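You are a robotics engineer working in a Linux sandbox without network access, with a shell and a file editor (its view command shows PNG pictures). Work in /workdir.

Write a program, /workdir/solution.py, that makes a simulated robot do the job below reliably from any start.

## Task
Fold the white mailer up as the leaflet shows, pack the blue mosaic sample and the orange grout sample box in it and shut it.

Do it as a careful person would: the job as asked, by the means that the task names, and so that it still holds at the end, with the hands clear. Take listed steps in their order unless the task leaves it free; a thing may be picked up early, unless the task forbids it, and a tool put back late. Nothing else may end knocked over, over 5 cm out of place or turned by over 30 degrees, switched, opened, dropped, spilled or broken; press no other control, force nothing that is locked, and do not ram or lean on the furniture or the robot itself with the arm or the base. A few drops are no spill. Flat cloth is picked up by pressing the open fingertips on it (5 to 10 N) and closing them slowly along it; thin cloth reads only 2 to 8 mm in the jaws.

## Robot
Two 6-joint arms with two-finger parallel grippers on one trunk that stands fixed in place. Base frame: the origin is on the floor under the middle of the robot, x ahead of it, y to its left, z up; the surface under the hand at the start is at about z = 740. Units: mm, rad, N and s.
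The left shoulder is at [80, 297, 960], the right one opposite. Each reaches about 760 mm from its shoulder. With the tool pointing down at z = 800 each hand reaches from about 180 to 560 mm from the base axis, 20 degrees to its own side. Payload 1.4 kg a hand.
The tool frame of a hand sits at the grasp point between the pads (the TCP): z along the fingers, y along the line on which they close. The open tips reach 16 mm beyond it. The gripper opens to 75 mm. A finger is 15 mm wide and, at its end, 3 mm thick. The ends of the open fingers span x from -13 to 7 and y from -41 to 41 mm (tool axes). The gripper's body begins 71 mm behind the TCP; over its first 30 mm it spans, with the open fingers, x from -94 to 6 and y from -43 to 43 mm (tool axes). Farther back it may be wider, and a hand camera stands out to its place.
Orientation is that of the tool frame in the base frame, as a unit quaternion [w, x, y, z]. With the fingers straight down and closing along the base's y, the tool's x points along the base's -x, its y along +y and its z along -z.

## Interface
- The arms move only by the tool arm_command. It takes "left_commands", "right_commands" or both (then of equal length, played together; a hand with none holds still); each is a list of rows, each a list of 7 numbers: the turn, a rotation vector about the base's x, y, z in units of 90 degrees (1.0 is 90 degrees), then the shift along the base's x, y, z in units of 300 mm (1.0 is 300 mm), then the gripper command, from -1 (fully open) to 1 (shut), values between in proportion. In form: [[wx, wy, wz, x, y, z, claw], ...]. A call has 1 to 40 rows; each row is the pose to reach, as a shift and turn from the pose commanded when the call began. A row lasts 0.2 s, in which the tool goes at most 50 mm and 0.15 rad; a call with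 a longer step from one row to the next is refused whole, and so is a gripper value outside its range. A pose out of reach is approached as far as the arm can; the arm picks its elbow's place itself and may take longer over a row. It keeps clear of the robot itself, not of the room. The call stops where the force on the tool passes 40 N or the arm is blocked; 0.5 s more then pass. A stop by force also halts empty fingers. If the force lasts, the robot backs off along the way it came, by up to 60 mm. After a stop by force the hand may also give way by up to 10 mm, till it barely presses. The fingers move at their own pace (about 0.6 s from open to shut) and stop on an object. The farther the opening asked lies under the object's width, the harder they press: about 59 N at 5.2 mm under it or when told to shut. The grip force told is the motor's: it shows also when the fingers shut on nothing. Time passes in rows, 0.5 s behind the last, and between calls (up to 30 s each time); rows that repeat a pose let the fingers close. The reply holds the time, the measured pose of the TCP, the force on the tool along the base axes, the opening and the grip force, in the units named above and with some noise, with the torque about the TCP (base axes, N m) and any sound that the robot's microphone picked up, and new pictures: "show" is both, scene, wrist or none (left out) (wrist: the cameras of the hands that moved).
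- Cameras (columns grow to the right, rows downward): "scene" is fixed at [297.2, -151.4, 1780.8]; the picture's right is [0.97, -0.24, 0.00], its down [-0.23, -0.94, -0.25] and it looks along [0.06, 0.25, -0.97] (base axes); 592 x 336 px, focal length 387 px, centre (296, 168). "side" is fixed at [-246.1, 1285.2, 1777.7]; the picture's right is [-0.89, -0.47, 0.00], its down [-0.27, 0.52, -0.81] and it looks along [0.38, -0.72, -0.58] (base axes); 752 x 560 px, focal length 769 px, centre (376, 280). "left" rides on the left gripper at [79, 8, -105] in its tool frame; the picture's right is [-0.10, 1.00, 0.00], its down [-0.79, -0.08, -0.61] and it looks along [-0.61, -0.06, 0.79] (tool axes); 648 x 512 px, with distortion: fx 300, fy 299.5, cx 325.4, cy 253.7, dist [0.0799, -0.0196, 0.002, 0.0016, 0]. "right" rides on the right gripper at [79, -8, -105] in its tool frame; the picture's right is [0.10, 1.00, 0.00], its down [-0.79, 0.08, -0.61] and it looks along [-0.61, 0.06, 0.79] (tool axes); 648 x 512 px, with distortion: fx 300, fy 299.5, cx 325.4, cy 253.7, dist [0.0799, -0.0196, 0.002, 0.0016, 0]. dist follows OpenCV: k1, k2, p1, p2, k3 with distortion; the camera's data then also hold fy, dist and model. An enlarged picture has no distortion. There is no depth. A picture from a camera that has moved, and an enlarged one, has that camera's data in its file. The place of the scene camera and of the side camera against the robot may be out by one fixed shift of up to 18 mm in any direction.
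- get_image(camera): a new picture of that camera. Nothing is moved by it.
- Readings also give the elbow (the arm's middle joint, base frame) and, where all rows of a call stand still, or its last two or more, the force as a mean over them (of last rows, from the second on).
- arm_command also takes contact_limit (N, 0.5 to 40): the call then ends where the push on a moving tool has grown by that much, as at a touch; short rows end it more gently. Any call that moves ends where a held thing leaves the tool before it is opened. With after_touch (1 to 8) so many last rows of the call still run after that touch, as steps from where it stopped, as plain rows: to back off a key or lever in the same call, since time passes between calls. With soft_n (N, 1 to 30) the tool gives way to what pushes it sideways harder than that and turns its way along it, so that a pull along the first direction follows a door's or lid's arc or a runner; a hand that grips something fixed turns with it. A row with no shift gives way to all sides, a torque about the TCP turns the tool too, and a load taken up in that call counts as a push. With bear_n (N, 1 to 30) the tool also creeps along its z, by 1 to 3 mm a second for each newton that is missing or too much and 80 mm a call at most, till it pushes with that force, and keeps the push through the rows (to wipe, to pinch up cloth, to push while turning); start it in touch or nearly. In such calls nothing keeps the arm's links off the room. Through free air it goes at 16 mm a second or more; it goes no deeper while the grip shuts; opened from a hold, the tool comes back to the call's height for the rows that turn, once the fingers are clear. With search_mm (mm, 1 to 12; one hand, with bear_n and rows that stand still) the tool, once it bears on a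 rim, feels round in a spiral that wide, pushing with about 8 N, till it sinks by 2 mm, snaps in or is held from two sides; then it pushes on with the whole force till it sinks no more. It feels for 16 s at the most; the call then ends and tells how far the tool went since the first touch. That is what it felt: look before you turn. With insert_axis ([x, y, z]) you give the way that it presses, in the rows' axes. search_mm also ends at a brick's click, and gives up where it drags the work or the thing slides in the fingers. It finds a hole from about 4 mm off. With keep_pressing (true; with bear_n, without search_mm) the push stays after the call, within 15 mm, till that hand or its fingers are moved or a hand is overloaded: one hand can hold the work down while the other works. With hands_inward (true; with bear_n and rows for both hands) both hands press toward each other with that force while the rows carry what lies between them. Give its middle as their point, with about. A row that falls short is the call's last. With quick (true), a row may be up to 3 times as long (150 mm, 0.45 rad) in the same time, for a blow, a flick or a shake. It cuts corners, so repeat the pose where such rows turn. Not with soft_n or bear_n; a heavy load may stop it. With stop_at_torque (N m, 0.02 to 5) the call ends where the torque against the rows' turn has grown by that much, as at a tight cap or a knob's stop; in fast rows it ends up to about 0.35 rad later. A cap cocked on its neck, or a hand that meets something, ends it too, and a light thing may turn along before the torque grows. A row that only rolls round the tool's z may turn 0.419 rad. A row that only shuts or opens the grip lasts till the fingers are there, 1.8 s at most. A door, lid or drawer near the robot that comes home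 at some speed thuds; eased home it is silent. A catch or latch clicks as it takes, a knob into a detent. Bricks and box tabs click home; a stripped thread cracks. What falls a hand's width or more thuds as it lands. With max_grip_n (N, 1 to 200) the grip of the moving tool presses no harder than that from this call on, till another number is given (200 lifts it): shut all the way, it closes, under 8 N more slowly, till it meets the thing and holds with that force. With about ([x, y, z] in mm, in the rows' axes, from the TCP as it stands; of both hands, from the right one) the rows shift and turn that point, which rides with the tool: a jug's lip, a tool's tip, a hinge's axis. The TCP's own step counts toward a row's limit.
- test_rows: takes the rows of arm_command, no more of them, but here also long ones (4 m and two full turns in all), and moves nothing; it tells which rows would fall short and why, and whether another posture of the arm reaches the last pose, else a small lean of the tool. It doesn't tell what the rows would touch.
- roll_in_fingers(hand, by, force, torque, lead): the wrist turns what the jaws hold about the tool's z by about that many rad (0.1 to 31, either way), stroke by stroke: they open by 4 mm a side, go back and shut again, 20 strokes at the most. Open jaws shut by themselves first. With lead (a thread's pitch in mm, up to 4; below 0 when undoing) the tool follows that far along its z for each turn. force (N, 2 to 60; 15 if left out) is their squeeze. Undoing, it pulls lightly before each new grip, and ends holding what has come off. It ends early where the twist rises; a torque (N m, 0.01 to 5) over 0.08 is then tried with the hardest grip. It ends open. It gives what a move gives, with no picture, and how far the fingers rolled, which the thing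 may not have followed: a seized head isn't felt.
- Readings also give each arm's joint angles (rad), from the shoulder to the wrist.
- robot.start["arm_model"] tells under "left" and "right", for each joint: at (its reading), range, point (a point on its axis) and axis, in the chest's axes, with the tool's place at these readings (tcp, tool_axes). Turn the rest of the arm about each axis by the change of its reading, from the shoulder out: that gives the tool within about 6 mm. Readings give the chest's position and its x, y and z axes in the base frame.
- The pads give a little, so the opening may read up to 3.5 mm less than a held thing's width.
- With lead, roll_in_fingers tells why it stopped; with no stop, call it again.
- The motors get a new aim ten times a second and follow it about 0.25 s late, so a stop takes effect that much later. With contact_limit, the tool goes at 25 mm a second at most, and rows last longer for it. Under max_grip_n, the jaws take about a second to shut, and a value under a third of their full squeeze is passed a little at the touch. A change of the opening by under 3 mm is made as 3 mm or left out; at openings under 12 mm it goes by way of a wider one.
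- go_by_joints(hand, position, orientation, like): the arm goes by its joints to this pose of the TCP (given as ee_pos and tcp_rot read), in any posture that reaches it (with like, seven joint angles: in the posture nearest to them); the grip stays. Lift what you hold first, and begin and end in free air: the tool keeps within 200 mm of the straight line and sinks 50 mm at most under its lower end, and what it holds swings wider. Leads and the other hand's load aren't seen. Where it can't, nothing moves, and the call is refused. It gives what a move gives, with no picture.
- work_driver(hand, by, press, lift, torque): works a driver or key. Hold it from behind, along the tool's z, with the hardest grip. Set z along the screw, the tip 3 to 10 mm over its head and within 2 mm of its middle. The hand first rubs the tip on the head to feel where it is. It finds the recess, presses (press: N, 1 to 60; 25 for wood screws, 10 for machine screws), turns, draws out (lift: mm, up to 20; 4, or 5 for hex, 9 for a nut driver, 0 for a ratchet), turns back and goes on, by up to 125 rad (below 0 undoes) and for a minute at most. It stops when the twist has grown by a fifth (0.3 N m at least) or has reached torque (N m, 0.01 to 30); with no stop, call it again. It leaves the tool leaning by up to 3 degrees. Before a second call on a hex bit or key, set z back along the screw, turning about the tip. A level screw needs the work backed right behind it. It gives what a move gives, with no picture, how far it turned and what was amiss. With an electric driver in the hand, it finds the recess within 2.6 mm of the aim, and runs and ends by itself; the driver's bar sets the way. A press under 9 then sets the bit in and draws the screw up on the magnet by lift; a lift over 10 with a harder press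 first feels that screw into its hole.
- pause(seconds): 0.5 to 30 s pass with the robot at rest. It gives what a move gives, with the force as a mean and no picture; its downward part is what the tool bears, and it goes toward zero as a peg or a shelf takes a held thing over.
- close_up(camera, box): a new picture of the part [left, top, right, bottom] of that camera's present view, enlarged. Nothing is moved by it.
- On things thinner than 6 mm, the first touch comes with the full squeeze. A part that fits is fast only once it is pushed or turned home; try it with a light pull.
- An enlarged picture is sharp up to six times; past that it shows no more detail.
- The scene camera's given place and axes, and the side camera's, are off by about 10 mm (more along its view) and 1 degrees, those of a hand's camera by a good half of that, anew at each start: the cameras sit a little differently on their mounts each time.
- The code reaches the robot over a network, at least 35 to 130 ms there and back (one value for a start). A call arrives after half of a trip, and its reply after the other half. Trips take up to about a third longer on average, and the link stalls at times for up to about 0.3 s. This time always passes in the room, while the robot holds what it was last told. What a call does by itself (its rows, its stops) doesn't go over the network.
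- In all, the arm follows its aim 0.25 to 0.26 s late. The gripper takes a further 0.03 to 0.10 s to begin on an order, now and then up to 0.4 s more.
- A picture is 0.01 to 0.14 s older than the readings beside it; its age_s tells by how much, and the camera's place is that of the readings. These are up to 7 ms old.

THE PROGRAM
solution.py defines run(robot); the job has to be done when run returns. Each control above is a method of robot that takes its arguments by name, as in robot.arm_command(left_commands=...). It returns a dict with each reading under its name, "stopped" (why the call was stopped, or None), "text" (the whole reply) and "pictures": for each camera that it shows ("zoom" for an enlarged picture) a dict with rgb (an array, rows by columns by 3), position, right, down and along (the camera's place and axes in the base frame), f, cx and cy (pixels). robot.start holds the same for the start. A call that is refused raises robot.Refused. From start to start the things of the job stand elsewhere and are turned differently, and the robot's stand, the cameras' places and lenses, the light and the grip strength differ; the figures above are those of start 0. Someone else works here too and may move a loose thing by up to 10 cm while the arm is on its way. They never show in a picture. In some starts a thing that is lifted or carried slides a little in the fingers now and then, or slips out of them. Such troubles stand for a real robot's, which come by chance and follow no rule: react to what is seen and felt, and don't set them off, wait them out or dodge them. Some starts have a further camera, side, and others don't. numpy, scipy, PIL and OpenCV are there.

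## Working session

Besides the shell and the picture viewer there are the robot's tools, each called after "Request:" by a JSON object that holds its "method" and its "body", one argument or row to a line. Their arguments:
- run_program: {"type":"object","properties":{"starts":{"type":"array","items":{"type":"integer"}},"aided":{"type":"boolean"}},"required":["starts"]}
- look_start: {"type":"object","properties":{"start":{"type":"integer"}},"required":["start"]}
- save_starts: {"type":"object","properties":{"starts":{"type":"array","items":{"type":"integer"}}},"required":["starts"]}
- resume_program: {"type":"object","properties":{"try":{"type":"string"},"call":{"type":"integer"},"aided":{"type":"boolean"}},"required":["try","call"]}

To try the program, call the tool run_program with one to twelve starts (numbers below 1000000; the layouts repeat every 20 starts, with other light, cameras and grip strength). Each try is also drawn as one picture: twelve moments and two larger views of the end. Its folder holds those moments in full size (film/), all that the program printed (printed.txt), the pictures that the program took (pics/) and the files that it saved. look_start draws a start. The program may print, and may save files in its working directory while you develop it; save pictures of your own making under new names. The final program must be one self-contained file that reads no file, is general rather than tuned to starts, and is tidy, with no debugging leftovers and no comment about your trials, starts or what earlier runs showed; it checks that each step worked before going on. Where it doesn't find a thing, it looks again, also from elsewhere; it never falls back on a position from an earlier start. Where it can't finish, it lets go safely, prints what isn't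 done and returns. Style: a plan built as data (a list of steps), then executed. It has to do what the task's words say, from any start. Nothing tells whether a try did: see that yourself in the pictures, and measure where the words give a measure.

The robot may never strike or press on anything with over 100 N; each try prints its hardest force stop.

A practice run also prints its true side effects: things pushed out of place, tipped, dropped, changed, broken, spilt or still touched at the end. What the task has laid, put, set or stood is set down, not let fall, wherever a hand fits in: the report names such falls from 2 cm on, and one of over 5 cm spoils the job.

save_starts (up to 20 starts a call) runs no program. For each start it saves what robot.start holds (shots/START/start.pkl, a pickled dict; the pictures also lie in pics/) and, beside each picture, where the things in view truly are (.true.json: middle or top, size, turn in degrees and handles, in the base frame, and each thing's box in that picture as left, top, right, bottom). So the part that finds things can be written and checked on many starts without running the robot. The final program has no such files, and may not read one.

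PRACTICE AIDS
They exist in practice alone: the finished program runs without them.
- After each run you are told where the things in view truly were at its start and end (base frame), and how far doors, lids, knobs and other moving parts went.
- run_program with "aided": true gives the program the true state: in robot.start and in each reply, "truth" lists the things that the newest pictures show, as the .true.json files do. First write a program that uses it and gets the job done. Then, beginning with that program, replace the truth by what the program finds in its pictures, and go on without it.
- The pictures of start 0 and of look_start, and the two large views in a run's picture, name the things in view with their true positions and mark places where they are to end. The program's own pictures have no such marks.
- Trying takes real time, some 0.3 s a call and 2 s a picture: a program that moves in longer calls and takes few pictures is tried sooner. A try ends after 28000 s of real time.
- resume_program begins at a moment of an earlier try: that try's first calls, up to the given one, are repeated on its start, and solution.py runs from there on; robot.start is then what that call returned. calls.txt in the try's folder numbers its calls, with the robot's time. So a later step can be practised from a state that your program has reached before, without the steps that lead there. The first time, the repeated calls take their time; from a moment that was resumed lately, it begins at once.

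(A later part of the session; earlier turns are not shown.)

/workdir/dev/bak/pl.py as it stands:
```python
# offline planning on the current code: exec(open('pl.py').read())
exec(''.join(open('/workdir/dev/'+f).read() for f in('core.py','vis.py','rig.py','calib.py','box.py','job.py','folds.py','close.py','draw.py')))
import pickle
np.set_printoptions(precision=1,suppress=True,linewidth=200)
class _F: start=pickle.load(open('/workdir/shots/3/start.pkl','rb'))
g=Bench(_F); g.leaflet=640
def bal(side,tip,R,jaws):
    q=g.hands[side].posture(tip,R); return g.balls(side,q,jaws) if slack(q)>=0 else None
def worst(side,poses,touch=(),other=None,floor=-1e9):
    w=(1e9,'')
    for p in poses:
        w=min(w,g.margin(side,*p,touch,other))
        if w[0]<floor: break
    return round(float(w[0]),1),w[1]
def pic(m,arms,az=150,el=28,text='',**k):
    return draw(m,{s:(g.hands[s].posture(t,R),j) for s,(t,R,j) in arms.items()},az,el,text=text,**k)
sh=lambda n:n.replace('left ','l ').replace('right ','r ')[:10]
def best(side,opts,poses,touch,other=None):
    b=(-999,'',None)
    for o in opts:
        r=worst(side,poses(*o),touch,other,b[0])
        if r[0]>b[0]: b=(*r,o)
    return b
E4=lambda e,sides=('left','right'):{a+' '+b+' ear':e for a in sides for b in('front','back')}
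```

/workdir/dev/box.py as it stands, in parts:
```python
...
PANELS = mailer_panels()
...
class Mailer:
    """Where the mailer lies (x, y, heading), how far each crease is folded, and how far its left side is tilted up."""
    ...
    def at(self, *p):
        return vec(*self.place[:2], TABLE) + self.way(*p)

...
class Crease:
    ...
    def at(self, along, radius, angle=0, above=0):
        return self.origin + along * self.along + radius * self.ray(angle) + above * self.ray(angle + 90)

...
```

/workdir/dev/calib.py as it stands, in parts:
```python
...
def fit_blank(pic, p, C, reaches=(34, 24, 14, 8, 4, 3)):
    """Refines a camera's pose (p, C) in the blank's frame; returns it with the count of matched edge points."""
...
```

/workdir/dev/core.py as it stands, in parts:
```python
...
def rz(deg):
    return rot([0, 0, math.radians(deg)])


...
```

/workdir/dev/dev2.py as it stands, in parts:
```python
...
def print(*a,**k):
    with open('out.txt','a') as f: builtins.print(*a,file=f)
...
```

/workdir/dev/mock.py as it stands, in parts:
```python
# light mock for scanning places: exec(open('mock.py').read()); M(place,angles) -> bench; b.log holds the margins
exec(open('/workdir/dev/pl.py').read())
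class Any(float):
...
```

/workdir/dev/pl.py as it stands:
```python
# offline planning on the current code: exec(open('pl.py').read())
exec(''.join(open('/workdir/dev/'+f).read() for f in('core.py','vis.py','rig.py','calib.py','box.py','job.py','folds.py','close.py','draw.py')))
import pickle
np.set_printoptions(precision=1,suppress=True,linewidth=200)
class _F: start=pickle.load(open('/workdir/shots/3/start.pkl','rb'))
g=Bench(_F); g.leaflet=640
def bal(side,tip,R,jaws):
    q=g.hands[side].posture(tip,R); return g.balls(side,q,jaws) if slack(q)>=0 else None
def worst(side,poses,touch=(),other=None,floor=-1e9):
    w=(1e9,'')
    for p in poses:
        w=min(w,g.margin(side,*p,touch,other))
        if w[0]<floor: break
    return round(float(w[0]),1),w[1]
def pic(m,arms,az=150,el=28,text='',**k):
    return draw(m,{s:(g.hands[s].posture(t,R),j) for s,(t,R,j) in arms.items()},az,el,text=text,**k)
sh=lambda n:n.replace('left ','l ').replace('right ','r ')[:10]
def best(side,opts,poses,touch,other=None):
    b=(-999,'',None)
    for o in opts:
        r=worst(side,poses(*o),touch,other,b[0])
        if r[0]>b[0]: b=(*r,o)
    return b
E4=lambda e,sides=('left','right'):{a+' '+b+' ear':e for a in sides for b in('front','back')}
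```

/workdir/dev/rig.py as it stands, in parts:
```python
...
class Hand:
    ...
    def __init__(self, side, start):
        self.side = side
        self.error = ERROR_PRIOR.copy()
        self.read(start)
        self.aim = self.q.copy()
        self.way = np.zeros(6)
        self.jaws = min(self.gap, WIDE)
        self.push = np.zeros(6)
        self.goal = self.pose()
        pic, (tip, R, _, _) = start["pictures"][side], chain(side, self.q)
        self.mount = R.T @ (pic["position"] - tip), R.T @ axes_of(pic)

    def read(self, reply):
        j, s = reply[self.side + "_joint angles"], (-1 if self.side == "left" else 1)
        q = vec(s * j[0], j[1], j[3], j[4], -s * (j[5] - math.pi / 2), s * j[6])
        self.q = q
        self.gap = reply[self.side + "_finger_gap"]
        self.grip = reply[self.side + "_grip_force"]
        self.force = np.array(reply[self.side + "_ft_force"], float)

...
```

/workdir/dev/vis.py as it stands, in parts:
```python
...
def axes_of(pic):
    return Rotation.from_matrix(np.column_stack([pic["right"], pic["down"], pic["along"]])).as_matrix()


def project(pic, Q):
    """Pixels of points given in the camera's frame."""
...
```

View /tmp/m.png

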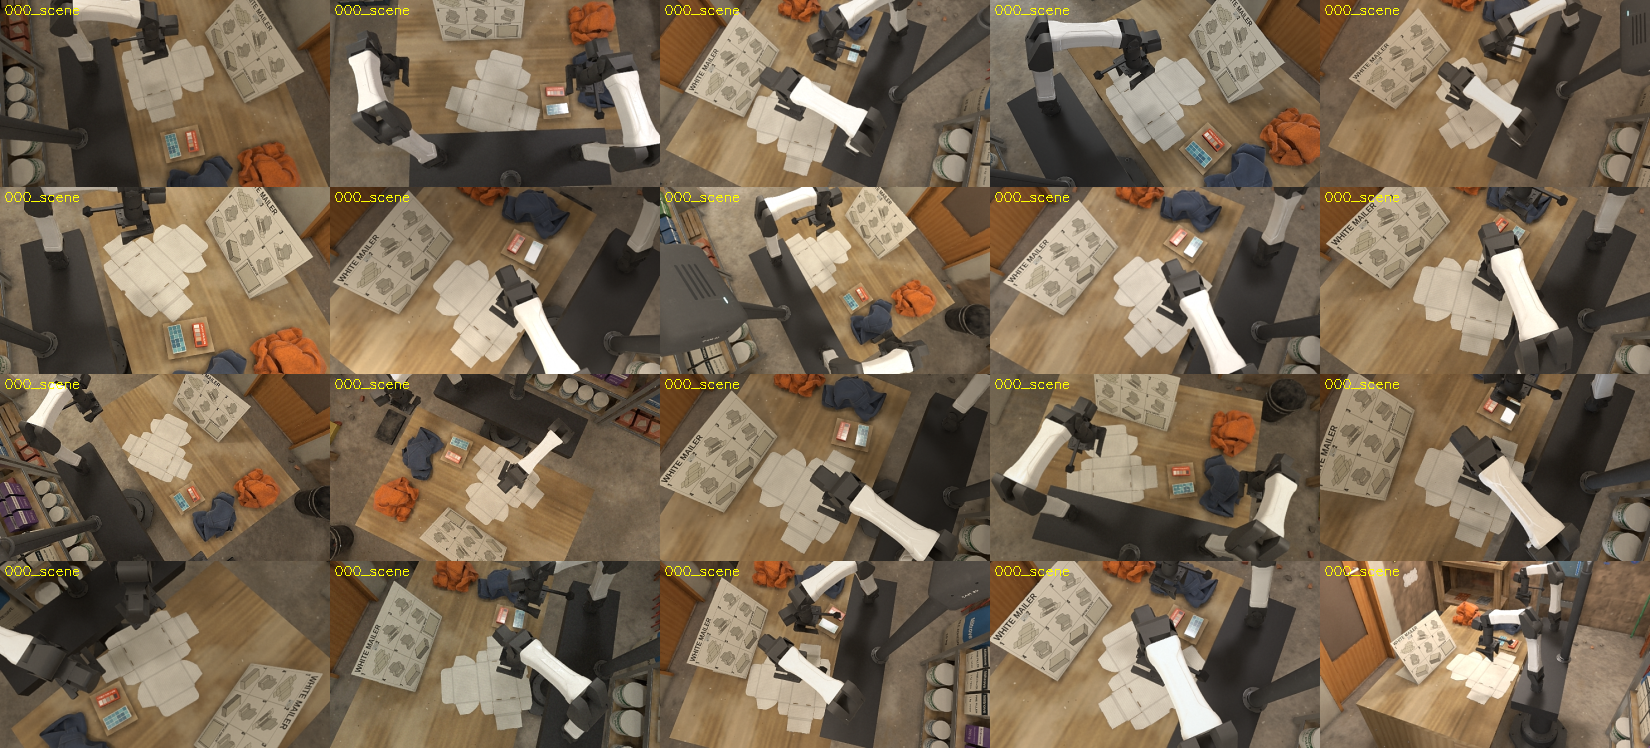

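```bash
cd /workdir/dev; cat > /tmp/v1.py <<'E'
import pickle,glob,sys,cv2,numpy as np
rows=[]
for f in sys.argv[1:]:
    d=pickle.load(open(f,'rb')); row=[]
    for k in('scene','side','left','right'):
        p=d['shots'].get(k); im=np.zeros((300,400,3),np.uint8) if p is None else cv2.resize(p['rgb'],(int(p['rgb'].shape[1]*300/p['rgb'].shape[0]),300),interpolation=cv2.INTER_AREA)
        row.append(im)
    r=np.hstack(row); rows.append(np.pad(r,((0,0),(0,max(0,1700-r.shape[1])),(0,0)))[:,:1700]); print(f,[ (k,v['rgb'].shape,round(v['f'])) for k,v in d['shots'].items() if v])
cv2.imwrite('/tmp/m.png',np.vstack(rows)[...,::-1])
E
python3 /tmp/v1.py $(ls ../runs/065_start1/look* | sed -n '2p;5p') $(ls ../runs/058_start3/look* | sed -n '1p;4p') $(ls ../runs/073_start3/look* | sed -n '6p')
```

```text
../runs/065_start1/look_046.pkl [('scene', (336, 592, 3), 771), ('side', (560, 752, 3), 1702), ('left', (512, 648, 3), 300), ('right', (512, 648, 3), 300)]
../runs/065_start1/look_104.pkl [('scene', (336, 592, 3), 791), ('side', (560, 752, 3), 1897), ('left', (512, 648, 3), 300), ('right', (512, 648, 3), 300)]
../runs/058_start3/look_267.pkl [('scene', (336, 592, 3), 844), ('side', (560, 752, 3), 997), ('left', (512, 648, 3), 300), ('right', (512, 648, 3), 300)]
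../runs/058_start3/look_314.pkl [('scene', (336, 592, 3), 844), ('side', (560, 752, 3), 1007), ('left', (512, 648, 3), 300), ('right', (512, 648, 3), 300)]
../runs/073_start3/look_617.pkl [('scene', (336, 592, 3), 806), ('side', (560, 752, 3), 1079), ('left', (512, 648, 3), 300), ('right', (512, 648, 3), 300)]
```

View /tmp/m.png

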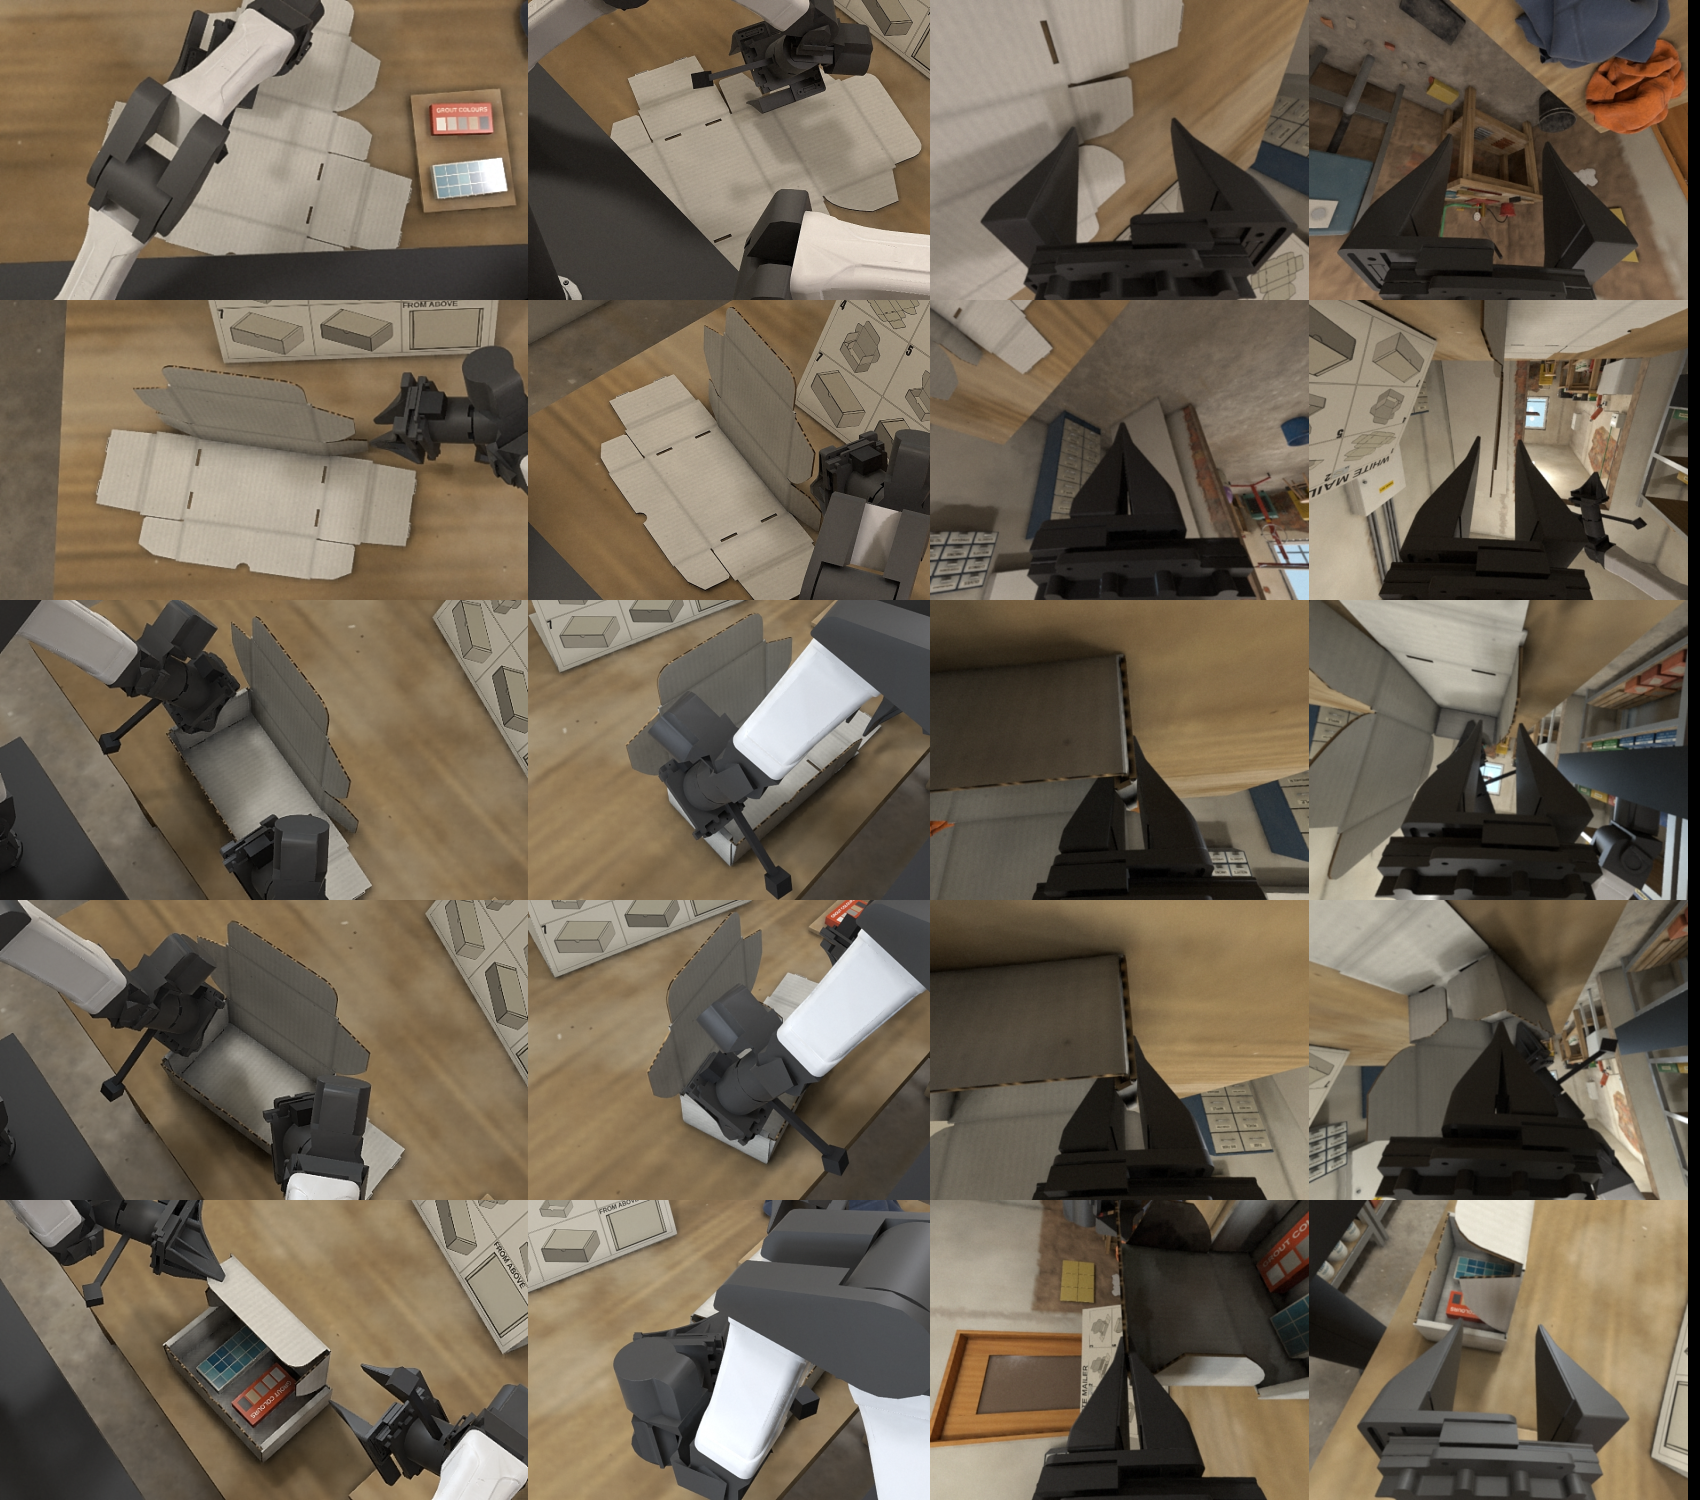

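```bash
cd /workdir/dev; cat > /tmp/v2.py <<'E'
import pickle,glob,sys,cv2,numpy as np
rows=[]
for f,k in (('058_start3/look_314','scene'),('073_start3/look_617','right'),('058_start3/look_314','right')):
    im=pickle.load(open('/workdir/runs/%s.pkl'%f,'rb'))['shots'][k]['rgb'][:336,:560]
    L=np.log(cv2.GaussianBlur(im.astype(np.float32),(0,0),0.6)+6); c=L[...,0]-L[...,2]; l=L.mean(2)
    g=lambda a,lo,hi:np.repeat(np.clip((a-lo)/(hi-lo)*255,0,255)[...,None],3,2).astype(np.uint8)
    rows.append(np.hstack([im,g(c,0,0.8),g(l,2.8,5.4)]))
cv2.imwrite('/tmp/m.png',np.vstack(rows)[...,::-1])
E
python3 /tmp/v2.py
```

```text
(no output)
```

View /tmp/m.png

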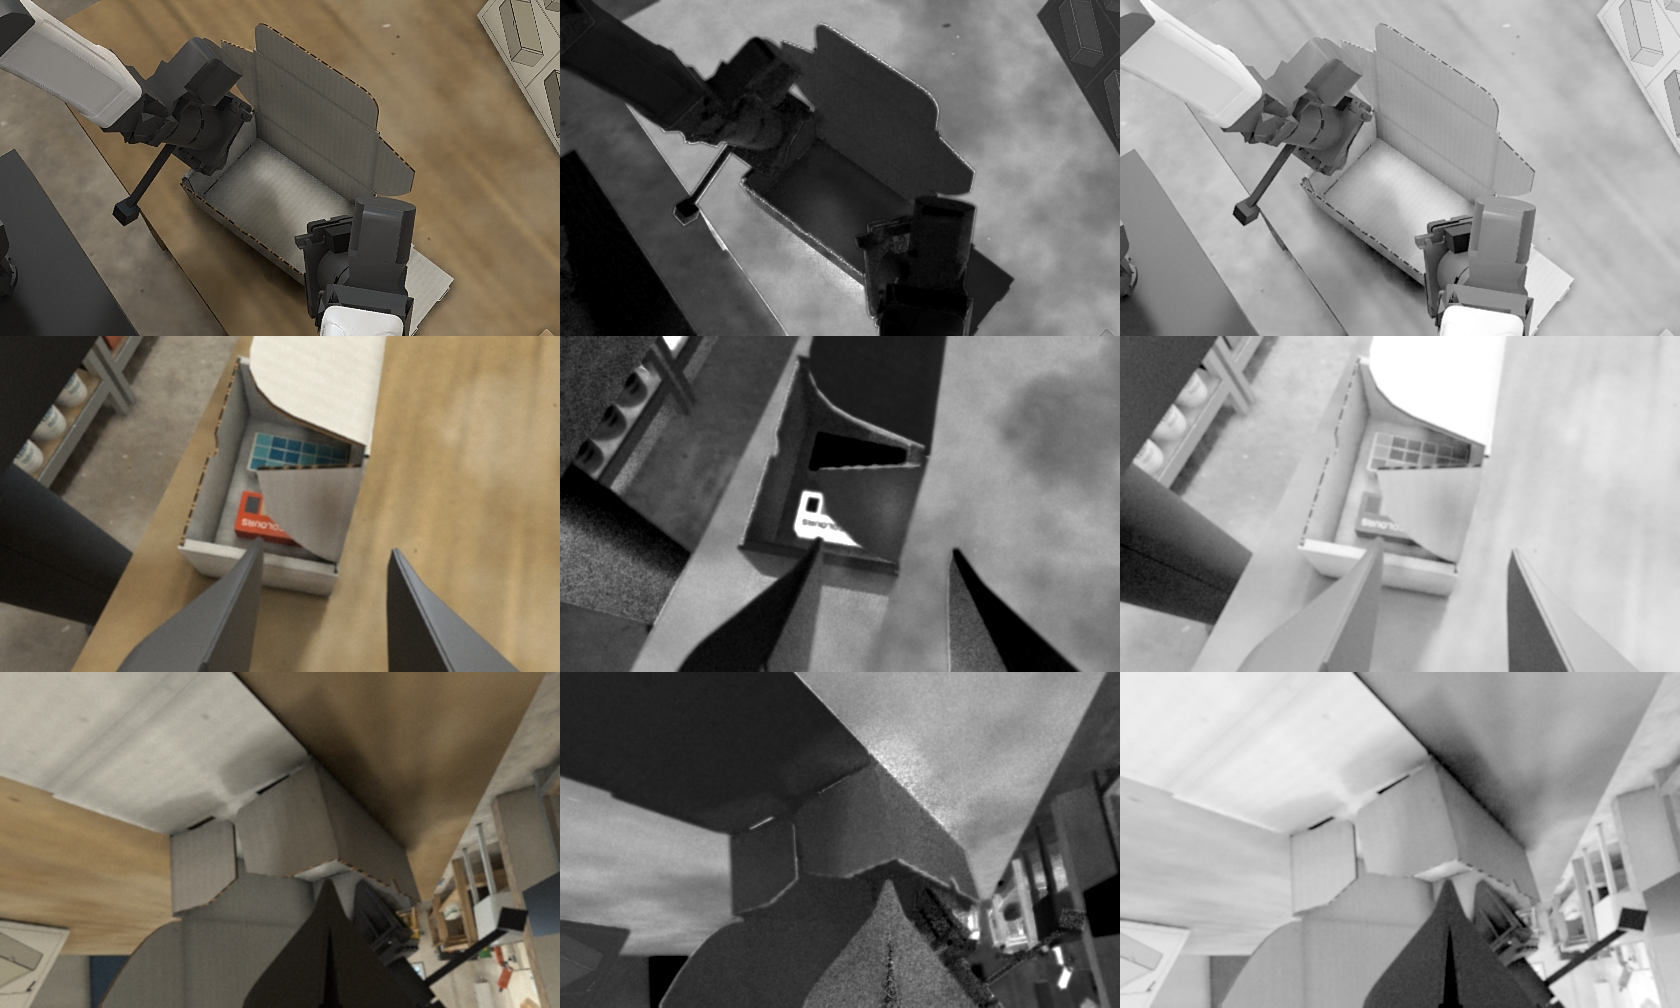

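```bash
cd /workdir/dev
cat > /tmp/v3.py <<'E'
exec(open('/workdir/dev/pl.py').read())
import glob
fs=sorted(glob.glob('/workdir/runs/065_start*/look_02*.pkl')); print(fs)
d=pickle.load(open(fs[0],'rb')); print(d.keys(),d['bias'],d['true'][0],[ (k,list(v)) for k,v in d['shots'].items()][:1]); print(list(d['hands']['left']))
acc=[];S=3.2
X,Y=np.meshgrid(np.arange(-140,320,1/S),np.arange(-245,20,1/S))
for f in fs:
  d=pickle.load(open(f,'rb')); m=Mailer(d['true'][0]-d['bias'])
  for k in('scene','side'):
    pic=d['shots'].get(k)
    if pic is None: continue
    B=rz(m.place[2]); p,C,I,n,sh=fit_blank(pic,B.T@(pic['position']-m.at(0,0,0)),B.T@axes_of(pic)); print(f,k,n,sh)
    if sh<0.5: continue
    for sg in(1,-1):
        uv=project(pic,(np.stack([X,sg*Y,X*0+3],-1)-p)@C).astype(np.float32)-0.5
        L=np.log(cv2.remap(pic['rgb'],uv[...,0],uv[...,1],cv2.INTER_CUBIC).astype(np.float32)+6); c=L[...,0]-L[...,2]
        c[(L.mean(2)<4.3)&(c<0.2)]=np.nan; acc.append(c)
im=np.repeat(np.clip(np.nanmedian(acc,0)/0.8*255,0,255)[...,None],3,2).astype(np.uint8).copy()
for name,P in PANELS.items():
    q=((np.array(P[3])-(-140,-245))*S*16).astype(np.int32); cv2.polylines(im,[q],True,(0,255,0),1,cv2.LINE_AA,4)
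for x in range(-120,320,20): cv2.putText(im,str(x),(int((x+140)*S)-10,12),0,0.35,(0,255,255)); cv2.line(im,(int((x+140)*S),14),(int((x+140)*S),22),(0,255,255))
for y in range(-240,20,20): cv2.putText(im,str(-y),(0,int((y+245)*S)+4),0,0.35,(0,255,255)); cv2.line(im,(26,int((y+245)*S)),(34,int((y+245)*S)),(0,255,255))
cv2.imwrite('/tmp/m.png',im)
E
python3 /tmp/v3.py 2>&1 | tail -12
```

```text
['/workdir/runs/065_start1/look_022.pkl', '/workdir/runs/065_start10/look_022.pkl', '/workdir/runs/065_start4/look_022.pkl']
dict_keys(['shots', 'prior', 'true', 'expect', 'bias', 'hands', 'T']) [-9.1  6.9  1.6] [266.9  72.9 -15.4] [('scene', ['position', 'right', 'down', 'along', 'f', 'cx', 'cy', 'age_s', 'rgb'])]
['side', 'error', 'q', 'gap', 'grip', 'force', 'aim', 'way', 'jaws', 'push', 'goal', 'mount', 'misfit']
/workdir/runs/065_start1/look_022.pkl scene 305 0.9744408945686901
/workdir/runs/065_start1/look_022.pkl side 311 0.9749216300940439
/workdir/runs/065_start10/look_022.pkl scene 487 0.9681908548707754
/workdir/runs/065_start10/look_022.pkl side 478 0.9958333333333333
/workdir/runs/065_start4/look_022.pkl scene 373 0.9946666666666667
/workdir/runs/065_start4/look_022.pkl side 396 0.972972972972973
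```

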